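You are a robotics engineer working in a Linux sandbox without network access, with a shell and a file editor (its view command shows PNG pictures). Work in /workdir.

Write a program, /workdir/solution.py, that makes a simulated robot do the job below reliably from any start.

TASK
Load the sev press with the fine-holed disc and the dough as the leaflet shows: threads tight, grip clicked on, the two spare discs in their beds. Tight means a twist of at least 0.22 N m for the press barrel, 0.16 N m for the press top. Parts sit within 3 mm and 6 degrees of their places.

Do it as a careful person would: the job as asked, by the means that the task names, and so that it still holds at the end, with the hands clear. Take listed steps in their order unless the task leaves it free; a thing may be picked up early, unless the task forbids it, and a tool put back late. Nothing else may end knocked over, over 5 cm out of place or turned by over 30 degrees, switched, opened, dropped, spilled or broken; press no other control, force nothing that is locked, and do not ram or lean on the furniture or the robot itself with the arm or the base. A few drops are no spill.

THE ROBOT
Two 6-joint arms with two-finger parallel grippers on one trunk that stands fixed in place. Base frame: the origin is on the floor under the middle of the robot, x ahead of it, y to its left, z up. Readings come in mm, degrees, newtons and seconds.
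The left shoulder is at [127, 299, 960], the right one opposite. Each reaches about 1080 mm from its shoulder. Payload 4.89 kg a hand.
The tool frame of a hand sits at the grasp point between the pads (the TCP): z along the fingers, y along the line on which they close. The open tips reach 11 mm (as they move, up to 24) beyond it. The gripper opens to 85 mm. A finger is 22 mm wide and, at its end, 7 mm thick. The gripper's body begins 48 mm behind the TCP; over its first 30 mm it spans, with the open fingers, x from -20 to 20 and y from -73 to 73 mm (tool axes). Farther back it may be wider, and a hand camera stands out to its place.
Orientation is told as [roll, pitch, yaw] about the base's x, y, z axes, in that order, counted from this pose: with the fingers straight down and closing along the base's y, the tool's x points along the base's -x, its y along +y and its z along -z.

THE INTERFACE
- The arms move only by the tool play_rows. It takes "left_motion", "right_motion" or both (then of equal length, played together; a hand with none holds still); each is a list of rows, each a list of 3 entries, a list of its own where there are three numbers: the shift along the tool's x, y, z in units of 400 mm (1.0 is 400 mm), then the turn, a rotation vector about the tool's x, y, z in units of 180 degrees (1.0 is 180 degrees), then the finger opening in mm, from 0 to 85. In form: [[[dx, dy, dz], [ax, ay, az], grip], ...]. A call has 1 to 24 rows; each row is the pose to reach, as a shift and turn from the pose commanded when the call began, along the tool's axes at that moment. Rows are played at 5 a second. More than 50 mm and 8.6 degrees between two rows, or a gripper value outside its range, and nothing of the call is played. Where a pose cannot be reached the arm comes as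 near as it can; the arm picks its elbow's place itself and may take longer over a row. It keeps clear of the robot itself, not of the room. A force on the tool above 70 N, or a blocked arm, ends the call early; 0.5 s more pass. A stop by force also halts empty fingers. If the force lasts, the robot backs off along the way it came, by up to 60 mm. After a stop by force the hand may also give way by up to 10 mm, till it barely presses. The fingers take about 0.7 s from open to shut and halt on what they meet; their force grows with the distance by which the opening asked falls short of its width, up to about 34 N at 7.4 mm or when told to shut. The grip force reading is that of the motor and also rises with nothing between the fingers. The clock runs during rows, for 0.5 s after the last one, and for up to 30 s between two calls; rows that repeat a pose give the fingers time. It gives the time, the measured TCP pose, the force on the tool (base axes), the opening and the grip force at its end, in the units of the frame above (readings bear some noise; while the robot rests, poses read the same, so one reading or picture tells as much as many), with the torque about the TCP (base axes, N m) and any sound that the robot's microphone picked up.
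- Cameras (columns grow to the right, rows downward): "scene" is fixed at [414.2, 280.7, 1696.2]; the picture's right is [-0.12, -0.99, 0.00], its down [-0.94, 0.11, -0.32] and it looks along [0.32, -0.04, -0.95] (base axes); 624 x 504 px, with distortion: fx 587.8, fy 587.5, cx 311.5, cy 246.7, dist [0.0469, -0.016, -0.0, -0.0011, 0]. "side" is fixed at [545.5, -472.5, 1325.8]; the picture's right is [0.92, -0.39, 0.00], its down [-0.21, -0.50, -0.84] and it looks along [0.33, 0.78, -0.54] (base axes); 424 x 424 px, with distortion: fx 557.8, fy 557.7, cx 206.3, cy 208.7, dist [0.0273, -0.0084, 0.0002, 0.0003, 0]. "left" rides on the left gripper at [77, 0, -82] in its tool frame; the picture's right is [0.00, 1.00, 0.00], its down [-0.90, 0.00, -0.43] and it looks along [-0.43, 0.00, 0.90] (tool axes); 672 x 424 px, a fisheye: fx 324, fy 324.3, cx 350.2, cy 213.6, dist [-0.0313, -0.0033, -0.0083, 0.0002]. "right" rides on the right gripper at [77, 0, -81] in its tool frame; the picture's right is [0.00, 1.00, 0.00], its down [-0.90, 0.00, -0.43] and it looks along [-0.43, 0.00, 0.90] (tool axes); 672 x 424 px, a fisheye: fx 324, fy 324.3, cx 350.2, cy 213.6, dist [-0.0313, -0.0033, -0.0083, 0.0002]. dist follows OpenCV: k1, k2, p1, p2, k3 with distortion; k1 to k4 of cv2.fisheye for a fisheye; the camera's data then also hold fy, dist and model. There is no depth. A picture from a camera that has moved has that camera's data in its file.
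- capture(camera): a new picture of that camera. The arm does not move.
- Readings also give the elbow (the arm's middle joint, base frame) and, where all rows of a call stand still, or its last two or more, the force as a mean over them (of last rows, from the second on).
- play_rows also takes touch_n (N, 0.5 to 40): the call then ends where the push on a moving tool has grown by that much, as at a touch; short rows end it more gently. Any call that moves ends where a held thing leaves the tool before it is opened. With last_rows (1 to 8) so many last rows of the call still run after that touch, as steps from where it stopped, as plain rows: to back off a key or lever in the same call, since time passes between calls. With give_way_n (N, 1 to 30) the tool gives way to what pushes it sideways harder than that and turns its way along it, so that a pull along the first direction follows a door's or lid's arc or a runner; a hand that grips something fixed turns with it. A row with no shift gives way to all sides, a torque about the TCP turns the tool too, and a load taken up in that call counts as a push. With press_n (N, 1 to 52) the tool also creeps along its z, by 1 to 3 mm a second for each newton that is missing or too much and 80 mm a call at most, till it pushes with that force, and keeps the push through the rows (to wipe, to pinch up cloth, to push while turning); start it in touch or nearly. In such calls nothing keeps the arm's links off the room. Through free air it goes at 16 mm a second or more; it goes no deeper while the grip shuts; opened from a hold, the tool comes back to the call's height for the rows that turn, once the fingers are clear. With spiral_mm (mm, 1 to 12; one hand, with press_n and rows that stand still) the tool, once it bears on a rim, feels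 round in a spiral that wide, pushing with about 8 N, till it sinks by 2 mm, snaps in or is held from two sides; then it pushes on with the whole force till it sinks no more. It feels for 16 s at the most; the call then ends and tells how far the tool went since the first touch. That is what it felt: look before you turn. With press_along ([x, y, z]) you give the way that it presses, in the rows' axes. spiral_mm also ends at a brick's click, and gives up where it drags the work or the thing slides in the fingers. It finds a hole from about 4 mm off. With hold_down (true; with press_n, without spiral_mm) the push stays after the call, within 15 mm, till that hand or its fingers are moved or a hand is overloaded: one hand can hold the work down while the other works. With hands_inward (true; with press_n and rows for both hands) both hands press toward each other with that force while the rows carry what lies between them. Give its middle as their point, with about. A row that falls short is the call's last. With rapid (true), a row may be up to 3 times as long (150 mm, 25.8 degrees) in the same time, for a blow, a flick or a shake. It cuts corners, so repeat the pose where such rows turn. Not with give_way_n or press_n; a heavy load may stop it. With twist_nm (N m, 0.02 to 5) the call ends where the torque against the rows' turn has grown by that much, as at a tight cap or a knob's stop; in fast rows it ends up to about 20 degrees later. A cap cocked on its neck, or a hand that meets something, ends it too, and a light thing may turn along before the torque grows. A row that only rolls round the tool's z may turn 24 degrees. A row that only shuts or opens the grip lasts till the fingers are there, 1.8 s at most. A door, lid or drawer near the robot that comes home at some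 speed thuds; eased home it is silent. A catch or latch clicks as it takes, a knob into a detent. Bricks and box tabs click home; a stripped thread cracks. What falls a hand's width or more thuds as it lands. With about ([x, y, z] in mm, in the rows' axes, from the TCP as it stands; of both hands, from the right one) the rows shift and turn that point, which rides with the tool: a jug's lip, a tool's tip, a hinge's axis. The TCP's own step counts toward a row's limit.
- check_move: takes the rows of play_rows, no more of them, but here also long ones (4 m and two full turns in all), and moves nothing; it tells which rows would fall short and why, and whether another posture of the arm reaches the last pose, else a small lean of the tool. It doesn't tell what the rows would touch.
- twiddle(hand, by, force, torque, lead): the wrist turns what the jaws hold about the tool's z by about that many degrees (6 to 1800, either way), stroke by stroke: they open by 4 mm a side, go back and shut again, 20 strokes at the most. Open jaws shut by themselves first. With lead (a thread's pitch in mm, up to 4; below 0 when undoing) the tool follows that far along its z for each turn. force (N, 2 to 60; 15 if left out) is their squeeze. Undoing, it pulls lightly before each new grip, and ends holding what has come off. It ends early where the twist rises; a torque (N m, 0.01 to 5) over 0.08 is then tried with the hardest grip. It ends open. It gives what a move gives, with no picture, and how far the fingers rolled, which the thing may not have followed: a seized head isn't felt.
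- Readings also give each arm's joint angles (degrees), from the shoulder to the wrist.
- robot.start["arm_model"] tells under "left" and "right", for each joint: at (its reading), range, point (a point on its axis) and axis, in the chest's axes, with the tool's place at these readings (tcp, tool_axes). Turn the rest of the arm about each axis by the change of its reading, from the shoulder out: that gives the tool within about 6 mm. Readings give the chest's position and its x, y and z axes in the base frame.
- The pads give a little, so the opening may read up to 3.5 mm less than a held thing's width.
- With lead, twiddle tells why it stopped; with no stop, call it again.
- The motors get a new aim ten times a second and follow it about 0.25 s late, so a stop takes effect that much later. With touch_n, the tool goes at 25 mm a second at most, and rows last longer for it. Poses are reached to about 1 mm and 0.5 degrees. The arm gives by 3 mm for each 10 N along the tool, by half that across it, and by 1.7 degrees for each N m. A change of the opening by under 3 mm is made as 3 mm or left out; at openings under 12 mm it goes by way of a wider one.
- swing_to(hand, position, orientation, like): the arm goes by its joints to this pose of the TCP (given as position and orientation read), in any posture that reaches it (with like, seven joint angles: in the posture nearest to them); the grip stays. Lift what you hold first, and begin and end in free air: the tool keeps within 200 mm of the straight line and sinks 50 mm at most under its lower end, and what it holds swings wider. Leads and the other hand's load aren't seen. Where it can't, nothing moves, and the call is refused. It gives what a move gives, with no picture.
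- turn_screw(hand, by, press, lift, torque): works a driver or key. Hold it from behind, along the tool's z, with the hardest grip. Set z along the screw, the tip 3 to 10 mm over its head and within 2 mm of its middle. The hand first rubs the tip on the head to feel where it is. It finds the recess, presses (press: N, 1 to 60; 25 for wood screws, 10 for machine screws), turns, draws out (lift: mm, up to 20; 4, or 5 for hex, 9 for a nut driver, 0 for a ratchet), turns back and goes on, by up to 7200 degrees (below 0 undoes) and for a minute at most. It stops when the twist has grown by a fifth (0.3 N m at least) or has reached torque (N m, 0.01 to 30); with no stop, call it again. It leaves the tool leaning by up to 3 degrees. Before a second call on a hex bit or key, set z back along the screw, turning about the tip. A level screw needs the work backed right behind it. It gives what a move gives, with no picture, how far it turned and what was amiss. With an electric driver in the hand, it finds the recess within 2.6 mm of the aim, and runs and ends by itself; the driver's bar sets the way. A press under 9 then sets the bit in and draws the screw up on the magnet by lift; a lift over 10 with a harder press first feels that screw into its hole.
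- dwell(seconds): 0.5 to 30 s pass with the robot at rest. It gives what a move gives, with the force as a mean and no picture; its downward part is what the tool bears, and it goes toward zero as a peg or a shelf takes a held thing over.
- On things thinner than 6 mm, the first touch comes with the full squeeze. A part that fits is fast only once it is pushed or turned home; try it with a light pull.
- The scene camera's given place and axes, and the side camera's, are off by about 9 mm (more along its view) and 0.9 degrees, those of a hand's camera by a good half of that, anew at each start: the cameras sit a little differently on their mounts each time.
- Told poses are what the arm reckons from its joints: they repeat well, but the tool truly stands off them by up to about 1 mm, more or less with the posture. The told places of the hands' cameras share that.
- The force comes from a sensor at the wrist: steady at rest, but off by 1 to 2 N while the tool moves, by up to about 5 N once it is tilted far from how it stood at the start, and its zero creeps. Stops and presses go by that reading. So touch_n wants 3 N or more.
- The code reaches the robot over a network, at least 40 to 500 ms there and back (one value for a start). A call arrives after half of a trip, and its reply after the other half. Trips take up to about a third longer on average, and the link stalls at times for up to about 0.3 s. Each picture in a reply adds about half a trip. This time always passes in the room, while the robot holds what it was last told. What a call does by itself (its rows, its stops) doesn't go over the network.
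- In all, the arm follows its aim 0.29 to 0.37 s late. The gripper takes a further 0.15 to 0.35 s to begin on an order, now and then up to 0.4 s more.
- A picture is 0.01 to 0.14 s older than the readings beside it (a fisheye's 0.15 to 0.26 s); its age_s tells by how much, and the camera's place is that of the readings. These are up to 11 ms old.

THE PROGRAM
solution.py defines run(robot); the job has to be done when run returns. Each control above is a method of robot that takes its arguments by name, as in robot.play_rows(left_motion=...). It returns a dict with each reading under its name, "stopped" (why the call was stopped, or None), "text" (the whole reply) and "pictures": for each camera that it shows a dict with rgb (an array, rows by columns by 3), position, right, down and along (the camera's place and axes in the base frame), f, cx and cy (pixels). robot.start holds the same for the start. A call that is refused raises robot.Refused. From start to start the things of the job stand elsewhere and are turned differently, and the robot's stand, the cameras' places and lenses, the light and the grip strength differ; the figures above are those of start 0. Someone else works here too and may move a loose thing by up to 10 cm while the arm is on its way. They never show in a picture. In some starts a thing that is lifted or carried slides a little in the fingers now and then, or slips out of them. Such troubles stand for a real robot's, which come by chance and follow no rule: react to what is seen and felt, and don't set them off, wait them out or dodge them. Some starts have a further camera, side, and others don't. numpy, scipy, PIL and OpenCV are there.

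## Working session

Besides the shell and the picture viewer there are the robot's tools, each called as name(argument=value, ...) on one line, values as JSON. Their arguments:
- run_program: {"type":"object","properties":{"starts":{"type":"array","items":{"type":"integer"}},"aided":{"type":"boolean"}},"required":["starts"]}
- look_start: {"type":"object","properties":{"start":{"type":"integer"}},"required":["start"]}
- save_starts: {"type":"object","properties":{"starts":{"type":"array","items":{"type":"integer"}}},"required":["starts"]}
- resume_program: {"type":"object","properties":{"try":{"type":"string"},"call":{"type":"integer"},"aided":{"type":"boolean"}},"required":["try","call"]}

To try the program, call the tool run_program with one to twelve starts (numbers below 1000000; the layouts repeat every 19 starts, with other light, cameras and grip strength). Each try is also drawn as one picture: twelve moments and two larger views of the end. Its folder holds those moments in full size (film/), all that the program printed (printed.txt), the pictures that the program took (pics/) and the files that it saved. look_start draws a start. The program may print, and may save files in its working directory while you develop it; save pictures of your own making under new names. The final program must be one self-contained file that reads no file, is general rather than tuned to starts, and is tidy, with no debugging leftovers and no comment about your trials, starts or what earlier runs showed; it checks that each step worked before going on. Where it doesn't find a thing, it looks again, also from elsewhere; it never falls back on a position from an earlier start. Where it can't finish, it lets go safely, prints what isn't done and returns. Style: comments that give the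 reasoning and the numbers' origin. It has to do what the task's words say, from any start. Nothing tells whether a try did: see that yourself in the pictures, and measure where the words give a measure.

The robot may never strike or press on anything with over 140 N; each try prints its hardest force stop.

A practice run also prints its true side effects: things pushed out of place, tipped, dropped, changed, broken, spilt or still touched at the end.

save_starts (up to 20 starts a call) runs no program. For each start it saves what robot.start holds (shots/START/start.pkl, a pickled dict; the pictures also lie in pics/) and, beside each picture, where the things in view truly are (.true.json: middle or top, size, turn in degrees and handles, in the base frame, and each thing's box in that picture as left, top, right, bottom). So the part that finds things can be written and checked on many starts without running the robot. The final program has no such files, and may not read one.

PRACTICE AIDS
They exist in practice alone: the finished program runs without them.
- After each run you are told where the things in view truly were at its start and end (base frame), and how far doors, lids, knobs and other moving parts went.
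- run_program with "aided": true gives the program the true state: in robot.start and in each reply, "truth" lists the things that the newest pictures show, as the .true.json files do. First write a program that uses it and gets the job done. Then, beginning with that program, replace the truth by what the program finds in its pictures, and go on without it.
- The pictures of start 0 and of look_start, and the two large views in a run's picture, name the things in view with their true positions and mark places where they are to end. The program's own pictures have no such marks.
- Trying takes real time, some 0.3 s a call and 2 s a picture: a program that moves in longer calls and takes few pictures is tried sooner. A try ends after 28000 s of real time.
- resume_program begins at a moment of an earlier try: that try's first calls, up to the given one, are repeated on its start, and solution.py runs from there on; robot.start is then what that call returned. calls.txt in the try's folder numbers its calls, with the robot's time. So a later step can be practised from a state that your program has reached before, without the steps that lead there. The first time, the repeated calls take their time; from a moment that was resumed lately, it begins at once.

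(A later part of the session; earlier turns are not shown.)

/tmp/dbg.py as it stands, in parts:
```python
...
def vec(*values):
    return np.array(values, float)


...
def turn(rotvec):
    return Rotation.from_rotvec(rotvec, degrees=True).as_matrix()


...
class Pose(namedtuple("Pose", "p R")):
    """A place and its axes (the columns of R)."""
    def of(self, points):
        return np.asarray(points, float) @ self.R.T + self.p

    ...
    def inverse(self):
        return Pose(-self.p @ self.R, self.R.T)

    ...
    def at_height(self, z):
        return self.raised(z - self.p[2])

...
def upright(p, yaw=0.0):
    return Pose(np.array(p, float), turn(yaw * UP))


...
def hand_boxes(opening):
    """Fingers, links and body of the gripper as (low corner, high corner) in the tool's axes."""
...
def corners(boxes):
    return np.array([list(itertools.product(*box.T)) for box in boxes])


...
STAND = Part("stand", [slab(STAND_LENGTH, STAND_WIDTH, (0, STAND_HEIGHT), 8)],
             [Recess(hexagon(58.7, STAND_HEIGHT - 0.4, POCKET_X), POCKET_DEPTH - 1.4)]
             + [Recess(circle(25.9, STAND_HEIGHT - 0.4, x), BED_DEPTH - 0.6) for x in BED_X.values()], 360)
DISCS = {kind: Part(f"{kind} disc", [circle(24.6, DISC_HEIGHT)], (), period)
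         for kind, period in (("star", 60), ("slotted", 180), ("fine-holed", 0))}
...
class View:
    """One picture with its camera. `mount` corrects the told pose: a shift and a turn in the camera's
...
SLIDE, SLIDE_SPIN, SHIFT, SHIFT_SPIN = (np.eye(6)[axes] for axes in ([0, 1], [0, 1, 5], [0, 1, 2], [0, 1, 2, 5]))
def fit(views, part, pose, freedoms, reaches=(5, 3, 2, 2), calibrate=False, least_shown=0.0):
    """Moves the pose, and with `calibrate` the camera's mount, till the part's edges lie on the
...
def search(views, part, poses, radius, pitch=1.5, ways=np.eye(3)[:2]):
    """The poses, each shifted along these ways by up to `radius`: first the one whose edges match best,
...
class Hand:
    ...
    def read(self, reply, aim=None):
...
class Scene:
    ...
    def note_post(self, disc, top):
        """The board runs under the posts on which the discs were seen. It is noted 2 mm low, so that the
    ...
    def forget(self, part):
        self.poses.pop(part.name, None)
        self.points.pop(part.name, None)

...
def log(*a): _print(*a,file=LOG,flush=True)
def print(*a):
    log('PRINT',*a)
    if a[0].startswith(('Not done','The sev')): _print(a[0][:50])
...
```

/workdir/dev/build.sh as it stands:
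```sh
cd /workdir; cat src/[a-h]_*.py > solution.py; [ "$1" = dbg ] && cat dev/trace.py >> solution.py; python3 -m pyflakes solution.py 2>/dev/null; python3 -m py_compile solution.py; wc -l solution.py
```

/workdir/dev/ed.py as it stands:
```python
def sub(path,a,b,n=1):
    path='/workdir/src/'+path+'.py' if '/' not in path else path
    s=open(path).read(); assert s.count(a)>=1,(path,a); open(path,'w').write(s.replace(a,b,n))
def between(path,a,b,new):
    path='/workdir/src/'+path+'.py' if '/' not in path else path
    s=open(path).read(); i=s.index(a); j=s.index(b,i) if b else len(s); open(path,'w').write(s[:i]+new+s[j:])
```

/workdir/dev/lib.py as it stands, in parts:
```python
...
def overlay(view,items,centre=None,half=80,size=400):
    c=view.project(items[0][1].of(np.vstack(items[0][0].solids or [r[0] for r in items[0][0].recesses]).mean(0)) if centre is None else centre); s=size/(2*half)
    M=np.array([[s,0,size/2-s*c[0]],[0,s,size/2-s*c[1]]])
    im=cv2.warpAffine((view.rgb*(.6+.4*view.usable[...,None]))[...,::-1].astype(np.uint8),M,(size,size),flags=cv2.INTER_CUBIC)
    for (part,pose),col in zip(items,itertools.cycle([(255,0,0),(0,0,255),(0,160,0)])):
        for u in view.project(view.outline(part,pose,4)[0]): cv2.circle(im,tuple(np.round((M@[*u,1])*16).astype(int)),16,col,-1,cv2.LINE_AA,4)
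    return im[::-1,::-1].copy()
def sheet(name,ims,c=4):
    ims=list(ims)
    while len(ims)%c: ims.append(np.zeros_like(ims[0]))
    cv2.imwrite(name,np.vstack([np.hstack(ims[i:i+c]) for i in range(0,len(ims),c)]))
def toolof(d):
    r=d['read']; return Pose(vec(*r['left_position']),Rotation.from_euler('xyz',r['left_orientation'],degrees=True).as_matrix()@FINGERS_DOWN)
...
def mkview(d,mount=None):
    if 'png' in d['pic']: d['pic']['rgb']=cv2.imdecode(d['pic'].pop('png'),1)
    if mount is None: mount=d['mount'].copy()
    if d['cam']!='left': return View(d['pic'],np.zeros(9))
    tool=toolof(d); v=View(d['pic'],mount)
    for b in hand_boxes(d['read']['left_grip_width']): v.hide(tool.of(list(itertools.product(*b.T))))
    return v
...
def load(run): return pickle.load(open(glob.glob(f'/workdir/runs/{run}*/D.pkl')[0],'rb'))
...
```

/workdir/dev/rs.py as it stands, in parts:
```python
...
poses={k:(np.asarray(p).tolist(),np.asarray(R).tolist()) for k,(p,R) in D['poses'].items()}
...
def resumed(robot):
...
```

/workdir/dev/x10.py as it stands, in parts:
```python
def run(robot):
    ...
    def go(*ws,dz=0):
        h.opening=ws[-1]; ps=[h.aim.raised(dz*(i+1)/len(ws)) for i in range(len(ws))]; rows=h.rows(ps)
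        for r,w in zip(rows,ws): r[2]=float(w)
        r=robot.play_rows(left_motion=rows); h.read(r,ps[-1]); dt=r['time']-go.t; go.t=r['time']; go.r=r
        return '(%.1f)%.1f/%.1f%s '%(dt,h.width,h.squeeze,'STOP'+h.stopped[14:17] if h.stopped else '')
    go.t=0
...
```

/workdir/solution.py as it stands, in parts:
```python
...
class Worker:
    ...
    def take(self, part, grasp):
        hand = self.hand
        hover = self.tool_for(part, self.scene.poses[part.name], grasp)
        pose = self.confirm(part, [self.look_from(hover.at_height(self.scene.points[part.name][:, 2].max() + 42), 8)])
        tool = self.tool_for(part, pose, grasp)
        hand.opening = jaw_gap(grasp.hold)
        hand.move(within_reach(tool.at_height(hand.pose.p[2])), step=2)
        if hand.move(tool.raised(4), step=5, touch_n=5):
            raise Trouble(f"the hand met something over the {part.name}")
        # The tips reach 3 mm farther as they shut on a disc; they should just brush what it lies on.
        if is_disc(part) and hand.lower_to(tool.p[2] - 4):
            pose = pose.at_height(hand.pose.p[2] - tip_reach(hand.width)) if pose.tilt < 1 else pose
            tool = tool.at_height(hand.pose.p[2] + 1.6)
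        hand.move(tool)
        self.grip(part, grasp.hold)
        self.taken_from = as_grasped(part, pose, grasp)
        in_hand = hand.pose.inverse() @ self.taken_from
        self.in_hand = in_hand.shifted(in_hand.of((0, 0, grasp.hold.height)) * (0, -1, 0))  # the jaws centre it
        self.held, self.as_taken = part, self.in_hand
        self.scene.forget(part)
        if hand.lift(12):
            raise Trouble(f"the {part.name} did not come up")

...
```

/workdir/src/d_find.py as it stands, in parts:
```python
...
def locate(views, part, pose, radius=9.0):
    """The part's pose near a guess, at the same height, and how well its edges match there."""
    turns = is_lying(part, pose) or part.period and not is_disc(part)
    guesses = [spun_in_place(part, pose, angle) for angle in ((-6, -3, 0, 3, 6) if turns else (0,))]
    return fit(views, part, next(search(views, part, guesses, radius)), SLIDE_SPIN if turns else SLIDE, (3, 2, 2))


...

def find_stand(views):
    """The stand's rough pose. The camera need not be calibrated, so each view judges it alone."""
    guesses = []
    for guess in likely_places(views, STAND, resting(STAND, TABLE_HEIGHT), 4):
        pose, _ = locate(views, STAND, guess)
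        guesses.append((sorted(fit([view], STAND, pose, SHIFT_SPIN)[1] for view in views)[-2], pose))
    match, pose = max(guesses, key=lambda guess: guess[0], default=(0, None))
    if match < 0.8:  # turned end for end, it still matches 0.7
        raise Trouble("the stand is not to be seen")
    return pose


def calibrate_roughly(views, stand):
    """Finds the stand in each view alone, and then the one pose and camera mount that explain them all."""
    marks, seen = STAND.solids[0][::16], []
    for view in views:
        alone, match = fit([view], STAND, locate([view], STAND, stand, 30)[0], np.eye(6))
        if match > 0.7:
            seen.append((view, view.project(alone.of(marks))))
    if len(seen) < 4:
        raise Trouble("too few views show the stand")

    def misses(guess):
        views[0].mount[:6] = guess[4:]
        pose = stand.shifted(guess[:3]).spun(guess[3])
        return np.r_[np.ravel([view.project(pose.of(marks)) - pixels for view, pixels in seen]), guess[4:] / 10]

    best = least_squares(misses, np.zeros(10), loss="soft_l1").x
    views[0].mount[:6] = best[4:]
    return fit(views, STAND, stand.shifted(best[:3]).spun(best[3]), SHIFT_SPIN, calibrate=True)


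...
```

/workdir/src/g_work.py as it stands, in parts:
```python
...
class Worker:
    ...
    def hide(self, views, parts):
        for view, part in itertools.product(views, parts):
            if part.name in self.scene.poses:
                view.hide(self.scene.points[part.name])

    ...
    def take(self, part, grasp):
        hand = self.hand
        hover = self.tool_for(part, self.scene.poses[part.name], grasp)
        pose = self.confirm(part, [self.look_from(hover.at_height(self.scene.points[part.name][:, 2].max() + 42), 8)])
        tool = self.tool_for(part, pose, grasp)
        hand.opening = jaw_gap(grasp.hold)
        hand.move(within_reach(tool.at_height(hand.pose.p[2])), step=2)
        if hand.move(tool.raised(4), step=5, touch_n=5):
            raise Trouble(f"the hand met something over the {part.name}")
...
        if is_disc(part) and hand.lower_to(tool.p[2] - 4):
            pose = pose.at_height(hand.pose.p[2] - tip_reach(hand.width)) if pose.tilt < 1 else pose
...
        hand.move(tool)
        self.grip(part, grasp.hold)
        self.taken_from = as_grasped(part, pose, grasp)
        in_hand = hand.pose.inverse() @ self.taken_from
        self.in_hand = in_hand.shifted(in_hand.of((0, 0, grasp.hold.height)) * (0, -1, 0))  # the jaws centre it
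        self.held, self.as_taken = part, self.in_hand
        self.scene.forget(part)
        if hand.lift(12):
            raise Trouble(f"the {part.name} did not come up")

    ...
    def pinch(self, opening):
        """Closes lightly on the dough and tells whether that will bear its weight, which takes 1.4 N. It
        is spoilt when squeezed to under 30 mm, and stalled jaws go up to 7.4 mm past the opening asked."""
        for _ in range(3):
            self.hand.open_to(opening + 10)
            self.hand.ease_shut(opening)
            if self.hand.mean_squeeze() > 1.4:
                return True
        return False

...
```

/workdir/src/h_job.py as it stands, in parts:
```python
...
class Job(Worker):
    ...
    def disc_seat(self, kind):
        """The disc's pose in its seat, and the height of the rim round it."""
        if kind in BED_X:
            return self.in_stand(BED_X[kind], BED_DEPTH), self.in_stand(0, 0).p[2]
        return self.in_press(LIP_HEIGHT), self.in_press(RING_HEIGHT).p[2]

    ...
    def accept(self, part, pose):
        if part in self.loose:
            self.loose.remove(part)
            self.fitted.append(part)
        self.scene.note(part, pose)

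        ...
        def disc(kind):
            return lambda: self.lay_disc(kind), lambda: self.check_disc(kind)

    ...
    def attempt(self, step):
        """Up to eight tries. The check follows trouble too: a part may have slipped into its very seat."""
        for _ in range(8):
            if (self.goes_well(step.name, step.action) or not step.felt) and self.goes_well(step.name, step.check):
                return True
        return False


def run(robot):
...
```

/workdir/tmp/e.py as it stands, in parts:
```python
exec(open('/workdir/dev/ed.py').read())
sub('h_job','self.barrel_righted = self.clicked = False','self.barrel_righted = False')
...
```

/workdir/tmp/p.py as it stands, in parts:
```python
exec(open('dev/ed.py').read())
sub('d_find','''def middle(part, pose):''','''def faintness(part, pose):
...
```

```bash
cd /workdir && python3 - <<'E'
exec(open('dev/ed.py').read())
sub('g_work','''        # The tips reach 3 mm farther as they shut on a disc; they should just brush what it lies on.
''','''        # The tips reach 3 mm farther as they shut on a disc. From a touch they so come to bear on what
        # it lies on with 7 N, which keeps both of them from riding over its thin edge.
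''')
sub('g_work','tool = tool.at_height(hand.pose.p[2] + 1.6)','tool = tool.at_height(hand.pose.p[2])')
import glob,re,numpy as np
for f in sorted(glob.glob('runs/0[678][0-9]_*/log.txt')):
    if f[5:8] not in('067','068','078','080','082'): continue
    out=[];cur=None
    for l in open(f):
        m=re.search(r'(ease_shut|mean_squeeze)<pinch .* w ([\d.]+) ([\d.]+)',l)
        if m:
            if m[1]=='ease_shut': cur=[]; out.append(cur)
            else: cur.append((float(m[2]),float(m[3])))
    print(f[5:16],' '.join('%.1f/%.1f'%tuple(np.mean(c,0)) for c in out))
E
```

```text
numpy/_core/fromnumeric.py:3860: RuntimeWarning: Mean of empty slice.
  return _methods._mean(a, axis=axis, dtype=dtype,
numpy/_core/_methods.py:144: RuntimeWarning: invalid value encountered in scalar divide
  ret = ret.dtype.type(ret / rcount)
Traceback (most recent call last):
  File "<stdin>", line 16, in <module>
  File "<stdin>", line 16, in <genexpr>
TypeError: 'numpy.float64' object is not iterable
```

```bash
cd /workdir && cat > dev/pinches.py <<'E'
import glob,re,sys,numpy as np
for f in sorted(glob.glob('/workdir/runs/*/log.txt')):
    if f.split('/')[3][:3] not in sys.argv[1:]: continue
    out=[];cur=None
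    for l in open(f):
        m=re.search(r'(ease_shut|mean_squeeze)<pinch .* w ([\d.]+) ([\d.]+)',l)
        if m:
            if m[1]=='ease_shut': cur=[]; out.append(cur)
            else: cur.append((float(m[2]),float(m[3])))
    print(f.split('/')[3][9:],' '.join('%.1f/%.1f'%tuple(np.mean(c,0)) for c in out if c),end=' | ')
E
python3 dev/pinches.py 078 080 082; grep -n "bear on what" -A5 src/g_work.py | head -8
```

```text
64 36.0/1.5 | 67 36.5/1.6 | 69 36.0/1.4 | 70 36.4/2.2 | 71 37.2/0.1 36.4/0.7 36.3/0.7 36.5/2.4 | 72 36.0/1.7 | 73 36.5/2.0 | 74 38.0/0.5 39.4/1.2 39.9/0.4 36.4/2.6 | 76 36.4/2.7 | 77 36.4/2.6 | 78 35.9/2.0 | 79 36.0/2.2 | 80 35.9/2.3 | 81 36.4/1.4 | 82 36.8/0.9 36.0/1.2 36.8/0.5 36.5/2.5 | 83 36.3/1.6 | 84 36.7/2.2 | 85 36.9/1.7 | 86 36.7/1.3 36.4/1.3 36.4/1.1 36.7/2.3 | 87 36.3/1.6 | 91 36.0/1.9 | 265:        # The tips reach 3 mm farther as they shut on a disc. From a touch they so come to bear on what
266-        # it lies on with 7 N, which keeps both of them from riding over its thin edge.
267-        if is_disc(part) and hand.lower_to(tool.p[2] - 4):
268-            pose = pose.at_height(hand.pose.p[2] - tip_reach(hand.width)) if pose.tilt < 1 else pose
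269-            tool = tool.at_height(hand.pose.p[2])
270-        hand.move(tool)
```

```bash
cd /workdir && cat > dev/x114.py <<'E'
def _run(robot):
    job,steps=resumed(robot)
    for k in DISCS.values(): job.scene.note_post(k,job.scene.poses[k.name].p)
    job.accept(DISCS['star'],job.disc_seat('star')[0])
    d=DISCS['slotted']; job.scene.forget(d); job.let_go_at[d.name]=vec(758,256,790)
    log('RESULT',job.attempt(steps[0]))
E
python3 dev/rs.py 087_start114 39 "slotted" x114
```

```text
1944 solution.py
```

resume_program(try="086_start114", call=104, aided=true)

```text
start 114: the program ran to its end; ended at 323 s after 60 calls; force stops 0; side effects: none; picture: runs/090_start114/film.png
truly, at the start (base frame, mm): sev press stand middle [847.0, 229.0, 754.0], turned -110.0 degrees; six-sided ring middle [711.0, 439.0, 749.0], turned 24.0 degrees; fine-holed disc middle [660.0, 249.0, 761.0], turned -98.0 degrees; potato dough roll middle [967.0, -14.0, 770.0], turned -101.0 degrees; plunger middle [907.0, 434.0, 795.0], turned 168.0 degrees; star disc middle [649.0, 172.0, 761.0], turned -98.0 degrees; slotted disc middle [671.0, 327.0, 761.0], turned -98.0 degrees; press barrel middle [627.0, 462.0, 765.0], turned -13.0 degrees; press top middle [811.0, 424.0, 753.0], turned 51.0 degrees; wooden palm grip middle [703.0, 8.0, 759.0], turned -36.0 degrees; disc board middle [660.0, 249.0, 750.0], turned -98.0 degrees; steel saucer middle [857.0, 50.0, 745.0], turned 180.0 degrees
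truly, at the end (base frame, mm): sev press stand middle [847.0, 229.0, 754.0], turned -110.0 degrees; six-sided ring middle [711.0, 439.0, 749.0], turned 24.0 degrees; fine-holed disc middle [660.0, 249.0, 761.0], turned -98.0 degrees; potato dough roll middle [967.0, -14.0, 770.0], turned -101.0 degrees; plunger middle [907.0, 434.0, 795.0], turned 168.0 degrees; star disc middle [845.0, 223.0, 765.0], turned -170.0 degrees; slotted disc middle [824.0, 164.0, 765.0], turned -109.0 degrees; press barrel middle [627.0, 462.0, 765.0], turned -13.0 degrees; press top middle [811.0, 424.0, 753.0], turned 51.0 degrees; wooden palm grip middle [703.0, 8.0, 759.0], turned -36.0 degrees; steel saucer middle [857.0, 50.0, 745.0], turned 180.0 degrees; disc board middle [660.0, 249.0, 750.0], turned -98.0 degrees; sev press leaflet middle [1060.0, 244.0, 873.0], turned -91.0 degrees; folded blue t-shirt middle [823.0, -175.0, 750.0], turned -91.0 degrees; folded blue t-shirt middle [825.0, -178.0, 771.0], turned -89.0 degrees; orange t-shirt middle [1064.0, -161.0, 773.0], its own corners (two of the hem, then the upper outer ends) [[985.0, -168.0, 741.0], [1057.0, -156.0, 741.0], [1115.0, -260.0, 741.0], [1010.0, -85.0, 741.0]], the middle of its top edge [1149.0, -184.0, 745.0], 20% lying open
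```

```bash
cd /workdir && grep "> look_closely\|PRINT\|RESULT\|open_to<grip" runs/090*/log.txt | cut -c1-150; sh dev/build.sh; awk 'length>120' solution.py | wc -l; cp -r src old/src10
```

```text
   > look_closely  slotted disc [751.8 240.9 742.2] -> (0.83 <[752.  240.6 739.8] y73.0 t0.0>) 2.3s
[30] open_to<grip [751.9 241.6 761.6] [  0.   -0.1 -20. ] F [ 0.7 -0.2  5.8] T 0.0 w 48.8 27.4  
RESULT True
1870 solution.py
0
```

run_program(starts=[119,120,121,122,123,124,125,126,127,128,129,130], aided=false)

```text
start 119: the program ran to its end; ended at 969 s after 508 calls; force stops 0; side effects: none; picture: runs/091_start119/film.png
truly, at the start (base frame, mm): sev press stand middle [864.0, 233.0, 754.0], turned -100.0 degrees; six-sided ring middle [727.0, 374.0, 749.0], turned -38.0 degrees; fine-holed disc middle [750.0, 190.0, 761.0], turned -90.0 degrees; potato dough roll middle [972.0, 155.0, 770.0], turned 102.0 degrees; plunger middle [925.0, 431.0, 795.0], turned 21.0 degrees; star disc middle [749.0, 112.0, 761.0], turned -90.0 degrees; slotted disc middle [750.0, 268.0, 761.0], turned -90.0 degrees; press barrel middle [723.0, 462.0, 792.0], turned 166.0 degrees; press top middle [820.0, 403.0, 753.0], turned 97.0 degrees; wooden palm grip middle [812.0, 41.0, 759.0], turned -86.0 degrees; disc board middle [750.0, 190.0, 750.0], turned -90.0 degrees
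truly, at the end (base frame, mm): sev press stand middle [864.0, 233.0, 754.0], turned -100.0 degrees; six-sided ring middle [875.0, 293.0, 770.0], turned -104.0 degrees; fine-holed disc middle [874.0, 293.0, 766.0], turned -95.0 degrees; potato dough roll middle [874.0, 292.0, 797.0], turned 108.0 degrees; plunger middle [875.0, 293.0, 882.0], turned 16.0 degrees; star disc middle [862.0, 225.0, 765.0], turned -101.0 degrees; slotted disc middle [851.0, 165.0, 765.0], turned -101.0 degrees; press barrel middle [875.0, 293.0, 820.0], turned 153.0 degrees; press top middle [875.0, 293.0, 874.0], turned 114.0 degrees; wooden palm grip middle [875.0, 293.0, 943.0], turned -86.0 degrees; disc board middle [750.0, 190.0, 750.0], turned -90.0 degrees
dough into the barrel: the dough has slipped out
dough into the barrel: the dough is not in its place
dough into the barrel: the dough is not where it was
dough into the barrel: the dough is not in its place
The sev press is loaded.

start 120: the program ran to its end; ended at 449 s after 200 calls; force stops 0; side effects: none; picture: runs/091_start120/film.png
truly, at the start (base frame, mm): sev press stand middle [869.0, 241.0, 754.0], turned -80.0 degrees; six-sided ring middle [672.0, 367.0, 749.0], turned -24.0 degrees; fine-holed disc middle [715.0, 207.0, 761.0], turned -81.0 degrees; potato dough roll middle [754.0, 4.0, 770.0], turned -106.0 degrees; plunger middle [930.0, 456.0, 795.0], turned 13.0 degrees; star disc middle [728.0, 130.0, 761.0], turned -81.0 degrees; slotted disc middle [703.0, 284.0, 761.0], turned -81.0 degrees; press barrel middle [655.0, 460.0, 765.0], turned 173.0 degrees; press top middle [812.0, 439.0, 753.0], turned -141.0 degrees; wooden palm grip middle [683.0, 13.0, 759.0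], turned -83.0 degrees; disc board middle [715.0, 207.0, 750.0], turned -81.0 degrees; folded blue t-shirt middle [825.0, -178.0, 771.0], turned -89.0 degrees
truly, at the end (base frame, mm): sev press stand middle [869.0, 241.0, 754.0], turned -80.0 degrees; six-sided ring middle [672.0, 367.0, 749.0], turned -24.0 degrees; fine-holed disc middle [715.0, 207.0, 761.0], turned -81.0 degrees; potato dough roll middle [754.0, 4.0, 770.0], turned -106.0 degrees; plunger middle [930.0, 456.0, 795.0], turned 13.0 degrees; star disc middle [728.0, 130.0, 761.0], turned -81.0 degrees; slotted disc middle [703.0, 284.0, 761.0], turned -81.0 degrees; press barrel middle [655.0, 460.0, 765.0], turned 173.0 degrees; press top middle [812.0, 439.0, 753.0], turned -141.0 degrees; wooden palm grip middle [683.0, 13.0, 759.0], turned -83.0 degrees; disc board middle [715.0, 207.0, 750.0], turned -81.0 degrees
finding the stand: the views of the stand disagree
finding the stand: the views of the stand disagree
finding the stand: the views of the stand disagree
finding the stand: the views of the stand disagree
finding the stand: the views of the stand disagree
finding the stand: the views of the stand disagree
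finding the stand: the views of the stand disagree
finding the stand: the views of the stand disagree
Not done: finding the stand; star disc into its bed; slotted disc into its bed; ring into the stand; fine-holed disc into the ring; barrel into the ring; barrel screwed tight; dough into the barrel; plunger into the barrel; plunger down onto the dough; top over the rod; top screwed tight; grip onto the rod; grip clicked on; stand back in its place

start 121: the program ran to its end; ended at 1093 s after 473 calls; force stops 0; side effects: none; picture: runs/091_start121/film.png
truly, at the start (base frame, mm): sev press stand middle [894.0, 319.0, 754.0], turned 93.0 degrees; six-sided ring middle [741.0, 501.0, 749.0], turned 25.0 degrees; fine-holed disc middle [698.0, 235.0, 761.0], turned -87.0 degrees; potato dough roll middle [625.0, 247.0, 770.0], turned -2.0 degrees; plunger middle [901.0, 486.0, 795.0], turned 129.0 degrees; star disc middle [702.0, 157.0, 761.0], turned -87.0 degrees; slotted disc middle [694.0, 313.0, 761.0], turned -87.0 degrees; press barrel middle [622.0, 520.0, 765.0], turned -98.0 degrees; press top middle [715.0, 402.0, 753.0], turned -132.0 degrees; wooden palm grip middle [674.0, 69.0, 759.0], turned -28.0 degrees; folded blue t-shirt middle [825.0, -128.0, 771.0], turned -89.0 degrees; folded blue t-shirt middle [823.0, -125.0, 750.0], turned -91.0 degrees; disc board middle [698.0, 235.0, 750.0], turned -87.0 degrees; steel saucer middle [857.0, 100.0, 745.0], turned 180.0 degrees
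truly, at the end (base frame, mm): sev press stand middle [894.0, 319.0, 754.0], turned 93.0 degrees; six-sided ring middle [897.0, 258.0, 770.0], turned 29.0 degrees; fine-holed disc middle [897.0, 258.0, 766.0], turned -99.0 degrees; potato dough roll middle [898.0, 258.0, 797.0], turned -13.0 degrees; plunger middle [897.0, 258.0, 882.0], turned 112.0 degrees; star disc middle [893.0, 326.0, 765.0], turned -87.0 degrees; slotted disc middle [891.0, 388.0, 765.0], turned -88.0 degrees; press barrel middle [897.0, 258.0, 820.0], turned -122.0 degrees; press top middle [897.0, 258.0, 874.0], turned -151.0 degrees; wooden palm grip middle [897.0, 258.0, 943.0], turned -36.0 degrees; disc board middle [698.0, 235.0, 750.0], turned -87.0 degrees
barrel into the ring: the hand did not arrive (stopped in row 7 (left hand): the held thing left the tool; the commanded pose is now the measured one)
barrel into the ring: the barrel is not in its place
The sev press is loaded.

start 122: the program ran to its end; ended at 1161 s after 477 calls; force stops 0; side effects: none; picture: runs/091_start122/film.png
truly, at the start (base frame, mm): sev press stand middle [812.0, 225.0, 754.0], turned -100.0 degrees; six-sided ring middle [716.0, 443.0, 749.0], turned 10.0 degrees; fine-holed disc middle [689.0, 213.0, 761.0], turned -80.0 degrees; potato dough roll middle [756.0, 44.0, 770.0], turned 19.0 degrees; plunger middle [917.0, 410.0, 795.0], turned 60.0 degrees; star disc middle [702.0, 137.0, 761.0], turned -80.0 degrees; slotted disc middle [675.0, 290.0, 761.0], turned -80.0 degrees; press barrel middle [930.0, 260.0, 765.0], turned 70.0 degrees; press top middle [810.0, 409.0, 753.0], turned -175.0 degrees; wooden palm grip middle [658.0, -7.0, 759.0], turned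 -165.0 degrees; disc board middle [689.0, 213.0, 750.0], turned -80.0 degrees; steel saucer middle [857.0, 50.0, 745.0], turned 180.0 degrees; folded blue t-shirt middle [825.0, -178.0, 771.0], turned -89.0 degrees
truly, at the end (base frame, mm): sev press stand middle [812.0, 225.0, 754.0], turned -100.0 degrees; six-sided ring middle [823.0, 285.0, 770.0], turned 16.0 degrees; fine-holed disc middle [823.0, 284.0, 766.0], turned -5.0 degrees; potato dough roll middle [823.0, 285.0, 797.0], turned 18.0 degrees; plunger middle [824.0, 284.0, 882.0], turned 59.0 degrees; star disc middle [811.0, 218.0, 765.0], turned -101.0 degrees; slotted disc middle [801.0, 156.0, 765.0], turned -101.0 degrees; press barrel middle [823.0, 285.0, 820.0], turned 14.0 degrees; press top middle [823.0, 285.0, 874.0], turned -176.0 degrees; wooden palm grip middle [824.0, 284.0, 943.0], turned -166.0 degrees; disc board middle [689.0, 213.0, 750.0], turned -80.0 degrees
The sev press is loaded.

start 123: the program ran to its end; ended at 969 s after 464 calls; force stops 0; side effects: none; picture: runs/091_start123/film.png
truly, at the start (base frame, mm): sev press stand middle [808.0, 229.0, 754.0], turned -94.0 degrees; six-sided ring middle [680.0, 382.0, 749.0], turned -121.0 degrees; fine-holed disc middle [686.0, 145.0, 761.0], turned -101.0 degrees; potato dough roll middle [773.0, 42.0, 770.0], turned -80.0 degrees; plunger middle [896.0, 430.0, 795.0], turned 162.0 degrees; star disc middle [672.0, 69.0, 761.0], turned -101.0 degrees; slotted disc middle [701.0, 222.0, 761.0], turned -101.0 degrees; press barrel middle [702.0, 482.0, 765.0], turned 166.0 degrees; press top middle [815.0, 424.0, 753.0], turned -80.0 degrees; wooden palm grip middle [907.0, 251.0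, 759.0], turned -104.0 degrees; disc board middle [686.0, 145.0, 750.0], turned -101.0 degrees; folded blue t-shirt middle [825.0, -178.0, 771.0], turned -89.0 degrees; folded blue t-shirt middle [823.0, -175.0, 750.0], turned -91.0 degrees; steel saucer middle [857.0, 50.0, 745.0], turned 180.0 degrees
truly, at the end (base frame, mm): sev press stand middle [808.0, 229.0, 754.0], turned -94.0 degrees; six-sided ring middle [812.0, 290.0, 770.0], turned -158.0 degrees; fine-holed disc middle [812.0, 289.0, 766.0], turned -179.0 degrees; potato dough roll middle [812.0, 289.0, 797.0], turned -70.0 degrees; plunger middle [812.0, 290.0, 882.0], turned 165.0 degrees; star disc middle [807.0, 223.0, 765.0], turned -156.0 degrees; slotted disc middle [803.0, 160.0, 765.0], turned -94.0 degrees; press barrel middle [812.0, 290.0, 820.0], turned -61.0 degrees; press top middle [812.0, 290.0, 874.0], turned -78.0 degrees; wooden palm grip middle [812.0, 290.0, 943.0], turned -118.0 degrees; disc board middle [686.0, 145.0, 750.0], turned -101.0 degrees
The sev press is loaded.

start 124: the program ran to its end; ended at 1114 s after 483 calls; force stops 0; side effects: none; picture: runs/091_start124/film.png
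truly, at the start (base frame, mm): sev press stand middle [824.0, 243.0, 754.0], turned 90.0 degrees; six-sided ring middle [672.0, 350.0, 749.0], turned 179.0 degrees; fine-holed disc middle [720.0, 199.0, 761.0], turned -86.0 degrees; potato dough roll middle [633.0, 247.0, 770.0], turned 113.0 degrees; plunger middle [861.0, 408.0, 795.0], turned -59.0 degrees; star disc middle [725.0, 121.0, 761.0], turned -86.0 degrees; slotted disc middle [714.0, 277.0, 761.0], turned -86.0 degrees; press barrel middle [756.0, 449.0, 765.0], turned -26.0 degrees; press top middle [648.0, 437.0, 753.0], turned 88.0 degrees; wooden palm grip middle [683.0, 18.0, 759.0], turned -40.0 degrees; disc board middle [720.0, 199.0, 750.0], turned -86.0 degrees; folded blue t-shirt middle [825.0, -178.0, 771.0], turned -89.0 degrees; folded blue t-shirt middle [823.0, -175.0, 750.0], turned -91.0 degrees; steel saucer middle [857.0, 50.0, 745.0], turned 180.0 degrees
truly, at the end (base frame, mm): sev press stand middle [825.0, 243.0, 754.0], turned 90.0 degrees; six-sided ring middle [825.0, 182.0, 770.0], turned -154.0 degrees; fine-holed disc middle [825.0, 183.0, 766.0], turned -94.0 degrees; potato dough roll middle [824.0, 183.0, 797.0], turned 91.0 degrees; plunger middle [825.0, 183.0, 882.0], turned -69.0 degrees; star disc middle [824.0, 251.0, 765.0], turned -90.0 degrees; slotted disc middle [824.0, 312.0, 765.0], turned -91.0 degrees; press barrel middle [825.0, 182.0, 820.0], turned 171.0 degrees; press top middle [825.0, 182.0, 874.0], turned 70.0 degrees; wooden palm grip middle [825.0, 183.0, 943.0], turned -49.0 degrees; disc board middle [720.0, 199.0, 750.0], turned -86.0 degrees
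The sev press is loaded.

start 125: the program ran to its end; ended at 1179 s after 595 calls; force stops 0; side effects: none; picture: runs/091_start125/film.png
truly, at the start (base frame, mm): sev press stand middle [899.0, 276.0, 754.0], turned -127.0 degrees; six-sided ring middle [745.0, 351.0, 749.0], turned -93.0 degrees; fine-holed disc middle [723.0, 180.0, 761.0], turned -98.0 degrees; potato dough roll middle [808.0, 19.0, 770.0], turned -14.0 degrees; plunger middle [921.0, 452.0, 795.0], turned 167.0 degrees; star disc middle [712.0, 103.0, 761.0], turned -98.0 degrees; slotted disc middle [734.0, 257.0, 761.0], turned -98.0 degrees; press barrel middle [691.0, 444.0, 765.0], turned -51.0 degrees; press top middle [797.0, 451.0, 753.0], turned 145.0 degrees; wooden palm grip middle [815.0, 91.0, 759.0], turned 34.0 degrees; disc board middle [723.0, 180.0, 750.0], turned -98.0 degrees; folded blue t-shirt middle [875.0, -178.0, 771.0], turned -89.0 degrees
truly, at the end (base frame, mm): sev press stand middle [907.0, 204.0, 754.0], turned -125.0 degrees; six-sided ring middle [942.0, 254.0, 770.0], turned -69.0 degrees; fine-holed disc middle [942.0, 254.0, 766.0], turned 173.0 degrees; potato dough roll middle [942.0, 255.0, 797.0], turned -89.0 degrees; plunger middle [943.0, 254.0, 882.0], turned 157.0 degrees; star disc middle [903.0, 199.0, 765.0], turned 175.0 degrees; slotted disc middle [867.0, 148.0, 765.0], turned -126.0 degrees; press barrel middle [942.0, 254.0, 820.0], turned 138.0 degrees; press top middle [942.0, 254.0, 874.0], turned 137.0 degrees; wooden palm grip middle [943.0, 254.0, 943.0], turned -22.0 degrees; disc board middle [723.0, 180.0, 750.0], turned -98.0 degrees
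finding the stand: the views of the stand disagree
plunger down onto the dough: the plunger is not in its place
plunger down onto the dough: the plunger is not in its place
The sev press is loaded.

start 126: the program ran to its end; ended at 1223 s after 617 calls; force stops 0; side effects: none; picture: runs/091_start126/film.png
truly, at the start (base frame, mm): sev press stand middle [881.0, 284.0, 754.0], turned -93.0 degrees; six-sided ring middle [660.0, 389.0, 749.0], turned -175.0 degrees; fine-holed disc middle [769.0, 309.0, 761.0], turned -92.0 degrees; potato dough roll middle [654.0, 197.0, 770.0], turned -146.0 degrees; plunger middle [626.0, 513.0, 795.0], turned 137.0 degrees; star disc middle [767.0, 231.0, 761.0], turned -92.0 degrees; slotted disc middle [771.0, 387.0, 761.0], turned -92.0 degrees; press barrel middle [720.0, 542.0, 765.0], turned -74.0 degrees; press top middle [875.0, 471.0, 753.0], turned 93.0 degrees; wooden palm grip middle [673.0, 65.0, 759.0], turned 84.0 degrees; folded blue t-shirt middle [825.0, -128.0, 771.0], turned -89.0 degrees; folded blue t-shirt middle [823.0, -125.0, 750.0], turned -91.0 degrees; steel saucer middle [857.0, 100.0, 745.0], turned 180.0 degrees
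truly, at the end (base frame, mm): sev press stand middle [861.0, 331.0, 754.0], turned -90.0 degrees; six-sided ring middle [861.0, 391.0, 770.0], turned -153.0 degrees; fine-holed disc middle [861.0, 391.0, 766.0], turned -85.0 degrees; potato dough roll middle [862.0, 392.0, 797.0], turned -47.0 degrees; plunger middle [862.0, 391.0, 882.0], turned 144.0 degrees; star disc middle [861.0, 323.0, 765.0], turned -90.0 degrees; slotted disc middle [860.0, 262.0, 765.0], turned -90.0 degrees; press barrel middle [861.0, 391.0, 820.0], turned -139.0 degrees; press top middle [861.0, 391.0, 874.0], turned -161.0 degrees; wooden palm grip middle [862.0, 391.0, 943.0], turned 95.0 degrees; disc board middle [769.0, 309.0, 750.0], turned -92.0 degrees
finding the stand: the views of the stand disagree
dough into the barrel: the jaws did not get hold of the dough
dough into the barrel: the dough is not in its place
The sev press is loaded.

start 127: the program ran to its end; ended at 1013 s after 450 calls; force stops 0; side effects: none; picture: runs/091_start127/film.png
truly, at the start (base frame, mm): sev press stand middle [830.0, 294.0, 754.0], turned -78.0 degrees; six-sided ring middle [643.0, 391.0, 749.0], turned 160.0 degrees; fine-holed disc middle [684.0, 175.0, 761.0], turned -98.0 degrees; potato dough roll middle [927.0, 100.0, 770.0], turned -9.0 degrees; plunger middle [923.0, 481.0, 795.0], turned 155.0 degrees; star disc middle [673.0, 98.0, 761.0], turned -98.0 degrees; slotted disc middle [694.0, 253.0, 761.0], turned -98.0 degrees; press barrel middle [735.0, 486.0, 792.0], turned -163.0 degrees; press top middle [833.0, 495.0, 753.0], turned -142.0 degrees; wooden palm grip middle [766.0, 136.0, 759.0], turned 78.0 degrees; disc board middle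 [684.0, 175.0, 750.0], turned -98.0 degrees; folded blue t-shirt middle [825.0, -128.0, 771.0], turned -89.0 degrees; folded blue t-shirt middle [823.0, -125.0, 750.0], turned -91.0 degrees
truly, at the end (base frame, mm): sev press stand middle [830.0, 294.0, 754.0], turned -78.0 degrees; six-sided ring middle [817.0, 354.0, 770.0], turned 158.0 degrees; fine-holed disc middle [817.0, 354.0, 766.0], turned -179.0 degrees; potato dough roll middle [817.0, 353.0, 797.0], turned -1.0 degrees; plunger middle [818.0, 354.0, 882.0], turned 156.0 degrees; star disc middle [832.0, 288.0, 765.0], turned 163.0 degrees; slotted disc middle [845.0, 227.0, 765.0], turned -80.0 degrees; press barrel middle [817.0, 354.0, 820.0], turned -171.0 degrees; press top middle [817.0, 354.0, 874.0], turned -138.0 degrees; wooden palm grip middle [818.0, 354.0, 943.0], turned 80.0 degrees; disc board middle [684.0, 175.0, 750.0], turned -98.0 degrees
ring into the stand: the ring is not where it was
ring into the stand: the ring is not in its place
The sev press is loaded.

start 128: the program ran to its end; ended at 1027 s after 468 calls; force stops 0; side effects: none; picture: runs/091_start128/film.png
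truly, at the start (base frame, mm): sev press stand middle [851.0, 235.0, 754.0], turned 69.0 degrees; six-sided ring middle [620.0, 306.0, 749.0], turned 145.0 degrees; fine-holed disc middle [685.0, 139.0, 761.0], turned -80.0 degrees; potato dough roll middle [638.0, -17.0, 770.0], turned -103.0 degrees; plunger middle [660.0, 417.0, 795.0], turned -87.0 degrees; star disc middle [698.0, 62.0, 761.0], turned -80.0 degrees; slotted disc middle [672.0, 216.0, 761.0], turned -80.0 degrees; press barrel middle [768.0, 431.0, 765.0], turned 169.0 degrees; press top middle [914.0, 440.0, 753.0], turned -155.0 degrees; wooden palm grip middle [766.0, 13.0, 759.0], turned -9.0 degrees; disc board middle [685.0, 139.0, 750.0], turned -80.0 degrees; folded blue t-shirt middle [825.0, -178.0, 771.0], turned -89.0 degrees; folded blue t-shirt middle [823.0, -175.0, 750.0], turned -91.0 degrees; steel saucer middle [857.0, 50.0, 745.0], turned 180.0 degrees
truly, at the end (base frame, mm): sev press stand middle [851.0, 235.0, 754.0], turned 69.0 degrees; six-sided ring middle [829.0, 178.0, 770.0], turned 125.0 degrees; fine-holed disc middle [830.0, 179.0, 766.0], turned 5.0 degrees; potato dough roll middle [827.0, 177.0, 797.0], turned -107.0 degrees; plunger middle [830.0, 178.0, 882.0], turned -83.0 degrees; star disc middle [853.0, 242.0, 765.0], turned 8.0 degrees; slotted disc middle [877.0, 299.0, 765.0], turned -111.0 degrees; press barrel middle [829.0, 178.0, 820.0], turned -118.0 degrees; press top middle [829.0, 178.0, 874.0], turned -152.0 degrees; wooden palm grip middle [830.0, 178.0, 943.0], turned -1.0 degrees; disc board middle [685.0, 139.0, 750.0], turned -80.0 degrees
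barrel into the ring: the hand did not arrive (stopped in row 16 (left hand): the held thing left the tool; the commanded pose is now the measured one)
barrel into the ring: the barrel is not in its place
The sev press is loaded.

start 129: the program ran to its end; ended at 1358 s after 665 calls; force stops 0; side effects: none; picture: runs/091_start129/film.png
truly, at the start (base frame, mm): sev press stand middle [857.0, 229.0, 754.0], turned -94.0 degrees; six-sided ring middle [697.0, 379.0, 749.0], turned -63.0 degrees; fine-holed disc middle [747.0, 173.0, 761.0], turned -90.0 degrees; potato dough roll middle [987.0, 20.0, 770.0], turned 157.0 degrees; plunger middle [973.0, 351.0, 795.0], turned 99.0 degrees; star disc middle [747.0, 95.0, 761.0], turned -90.0 degrees; slotted disc middle [747.0, 251.0, 761.0], turned -90.0 degrees; press barrel middle [948.0, 445.0, 765.0], turned -44.0 degrees; press top middle [795.0, 399.0, 753.0], turned -22.0 degrees; wooden palm grip middle [687.0, -14.0, 759.0], turned 103.0 degrees; disc board middle [747.0, 173.0, 750.0], turned -90.0 degrees; folded blue t-shirt middle [875.0, -178.0, 771.0], turned -89.0 degrees
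truly, at the end (base frame, mm): sev press stand middle [931.0, 211.0, 754.0], turned -95.0 degrees; six-sided ring middle [936.0, 272.0, 770.0], turned -39.0 degrees; fine-holed disc middle [936.0, 273.0, 766.0], turned -69.0 degrees; potato dough roll middle [936.0, 273.0, 797.0], turned -167.0 degrees; plunger middle [936.0, 272.0, 882.0], turned 70.0 degrees; star disc middle [931.0, 205.0, 765.0], turned -158.0 degrees; slotted disc middle [925.0, 143.0, 765.0], turned -95.0 degrees; press barrel middle [936.0, 272.0, 820.0], turned -61.0 degrees; press top middle [936.0, 272.0, 874.0], turned -21.0 degrees; wooden palm grip middle [937.0, 272.0, 943.0], turned 109.0 degrees; disc board middle [747.0, 173.0, 750.0], turned -90.0 degrees
finding the stand: the views of the stand disagree
dough into the barrel: the dough is not in its place
dough into the barrel: there is no room to take the dough
dough into the barrel: the dough cannot be freed
The sev press is loaded.

start 130: the program ran to its end; ended at 1388 s after 590 calls; force stops 0; side effects: none; picture: runs/091_start130/film.png
truly, at the start (base frame, mm): sev press stand middle [801.0, 234.0, 754.0], turned -95.0 degrees; six-sided ring middle [659.0, 370.0, 749.0], turned -93.0 degrees; fine-holed disc middle [679.0, 178.0, 761.0], turned -91.0 degrees; potato dough roll middle [808.0, 4.0, 770.0], turned -85.0 degrees; plunger middle [889.0, 506.0, 795.0], turned 48.0 degrees; star disc middle [678.0, 100.0, 761.0], turned -91.0 degrees; slotted disc middle [680.0, 256.0, 761.0], turned -91.0 degrees; press barrel middle [763.0, 495.0, 765.0], turned -61.0 degrees; press top middle [800.0, 401.0, 753.0], turned -51.0 degrees; wooden palm grip middle [767.0, 70.0, 759.0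], turned -27.0 degrees; disc board middle [679.0, 178.0, 750.0], turned -91.0 degrees; folded blue t-shirt middle [825.0, -178.0, 771.0], turned -89.0 degrees
truly, at the end (base frame, mm): sev press stand middle [802.0, 234.0, 754.0], turned -95.0 degrees; six-sided ring middle [808.0, 295.0, 770.0], turned -99.0 degrees; fine-holed disc middle [808.0, 294.0, 766.0], turned -92.0 degrees; potato dough roll middle [807.0, 295.0, 797.0], turned -73.0 degrees; plunger middle [808.0, 294.0, 882.0], turned 49.0 degrees; star disc middle [801.0, 226.0, 765.0], turned -95.0 degrees; slotted disc middle [795.0, 166.0, 765.0], turned -95.0 degrees; press barrel middle [808.0, 295.0, 820.0], turned -46.0 degrees; press top middle [808.0, 295.0, 874.0], turned 11.0 degrees; wooden palm grip middle [808.0, 294.0, 943.0], turned -73.0 degrees; disc board middle [679.0, 178.0, 750.0], turned -91.0 degrees
fine-holed disc into the ring: the fine-holed disc is not in its place
fine-holed disc into the ring: the fine-holed disc is not to be seen
The sev press is loaded.
```

```bash
cd /workdir && cat > /tmp/t.py <<'E'
exec(open('/workdir/dev/lib.py').read())
from PIL import Image
D=load('082_start91'); d=D[0]; cam_in_tool=toolof(d).inverse()@mkview(d).told
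def view(f,mount,width=85):
    p=json.load(open(f[:-3]+'json')); p['rgb']=np.array(Image.open(f).convert('RGB'))
    v=View(p,mount); t=v.told@cam_in_tool.inverse()
    for b in corners(hand_boxes(width)): v.hide(t.of(b))
    return v
pics=sorted(glob.glob('/workdir/runs/091_start120/pics/*_left.png'))[1:]
print(len(pics))
mount=np.zeros(9); vs=[view(f,mount) for f in pics[:7]]
stand=find_stand(vs[:4]); print(stand.p,stand.yaw)
al=[]
for v in vs:
    a,m=fit([v],STAND,locate([v],STAND,stand,30)[0],np.eye(6)); al.append(a); print(a.p,round(a.yaw,1),round(a.tilt,1),round(m,2))
s,m=calibrate_roughly(vs,stand); print(s.p,s.yaw,m,mount)
print([round(fit([v],STAND,s,np.zeros((1,6)),(2,))[1],2) for v in vs])
sheet('/tmp/c.png',[overlay(v,[(STAND,s)],half=130,size=330) for v in vs],4)
E
python3 /tmp/t.py
```

```text
62
[863.13 228.55 740.  ] -80.37237407569832
[863.86 235.54 750.92] -80.4 0.4 0.98
[864.6  237.47 752.57] -79.7 1.6 0.99
[859.93 236.84 752.84] -80.1 1.5 1.0
[860.98 236.21 752.91] -80.3 1.0 0.99
[875.1  230.69 745.33] -82.4 8.4 0.61
[858.84 235.09 750.55] -80.1 0.7 0.9
[863.57 242.24 746.63] -79.4 4.3 0.65
[875.05 235.34 742.64] -80.43613121714249 0.753032345013477 [ 2.55  4.48 16.73 -0.29 -0.5  -0.18  0.    0.    0.  ]
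[np.float64(0.99), np.float64(0.92), np.float64(0.99), np.float64(0.99), np.float64(0.53), np.float64(0.88), np.float64(0.34)]
```

View /tmp/c.png

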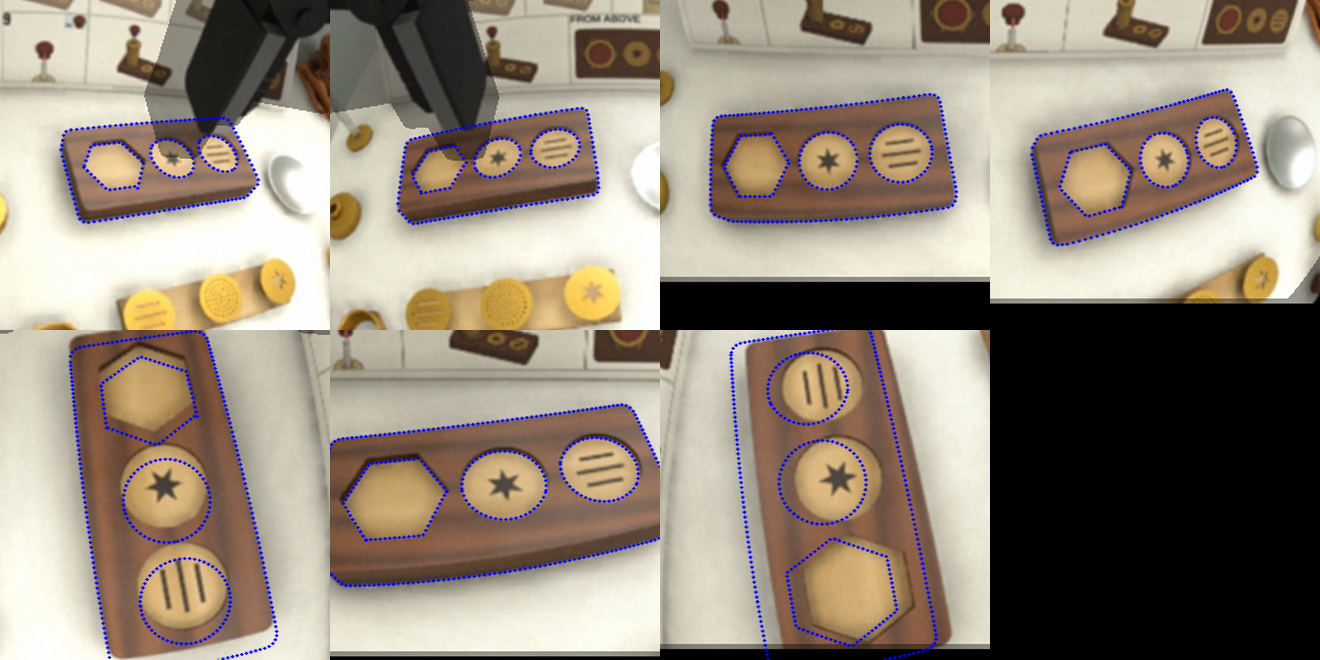

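```bash
cd /workdir && cat > dev/t11.py <<'E'
# rough calibration on saved pictures with exaggerated mount errors
exec(open('/workdir/dev/lib.py').read())
from PIL import Image
import multiprocessing as mp,time
cv2.setNumThreads(1)
D=load('082_start91'); d=D[0]; cam_in_tool=toolof(d).inverse()@mkview(d).told; del D
def view(f,mount,err):
    p=json.load(open(f[:-3]+'json')); p['rgb']=np.array(Image.open(f).convert('RGB'))
    v=View(p,mount); t=v.told@cam_in_tool.inverse()
    for b in corners(hand_boxes(85)): v.hide(t.of(b))
    v.told=v.told@err
    return v
def cal(run,err):
    pics=sorted(glob.glob(run+'/pics/*_left.png'))[1:8]
    mount=np.zeros(9); vs=[view(f,mount,err) for f in pics]
    try: s=find_stand(vs[:4])
    except Trouble: return -1,mount
    try: return calibrate_roughly(vs,s)[1],mount
    except Trouble: return -2,mount
def one(run):
    t=time.process_time(); m,mount=cal(run,upright((0,0,0))); t=time.process_time()-t
    rng=np.random.default_rng(int(run.split('start')[1])); out=[m]
    true=Pose(mount[:3],turn(mount[3:6]))
    for dz in (-25,-16,16,25):
        out.append(cal(run,true@Pose(vec(*rng.normal(0,4,2),dz),turn(rng.normal(0,.5,3))))[0])
    return run[-3:],round(t,1),mount[:6],vec(*out)
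runs=sorted(glob.glob('/workdir/runs/091_*')+glob.glob('/workdir/runs/08[156]_*'))
with mp.Pool(4) as P: R=P.map(one,runs)
M=np.array([r[3] for r in R]); print('fail share',(M<.8).mean(0),'find fails',(M==-1).mean(0),'time',np.mean([r[1] for r in R]),'mount sd',np.std([r[2] for r in R],0))
for r in R:
    if r[3].min()<.8 and len(sys.argv)>1 or r[0]=='120': print(*r)
E
nproc; time OMP_NUM_THREADS=1 python3 dev/t11.py
python3 - <<'E'
exec(open('/workdir/dev/ed.py').read())
sub('d_find','''def find_stand(views):''','''def stand_in(view, guess):
    """The stand's pose and match in one view of a camera that is not yet calibrated. It may sit 20 mm
    off along its view, which puts the stand's ends a dozen pixels off."""
    pose = fit([view], STAND, next(search([view], STAND, [guess], 30, 3)), SHIFT_SPIN, (16, 12, 8, 5))[0]
    return fit([view], STAND, pose, np.eye(6))


def find_stand(views):''')
sub('d_find','alone, match = fit([view], STAND, locate([view], STAND, stand, 30)[0], np.eye(6))','alone, match = stand_in(view, stand)')
E
time OMP_NUM_THREADS=1 python3 dev/t11.py
```

```text
2
fail share [0.02 0.91 0.47 0.53 0.98] find fails [0.   0.63 0.16 0.16 0.77] time 2.8906976744186044 mount sd [2.66 3.47 5.26 0.25 0.37 0.27]
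120 2.9 [ 2.55  4.48 16.73 -0.29 -0.5  -0.18] [ 0.75 -1.    0.69  0.97 -1.  ]
fail share [0.   0.65 0.23 0.16 0.77] find fails [0.   0.65 0.23 0.16 0.77] time 1.855813953488372 mount sd [2.78 3.45 5.21 0.25 0.37 0.27]
120 2.0 [ 6.51 -1.44 16.04 -0.23 -0.5  -0.21] [ 0.97 -1.    0.97  0.97 -1.  ]
real	4m31.746s
user	8m22.839s
sys	0m17.840s

real	3m10.451s
user	5m59.466s
sys	0m10.846s
```

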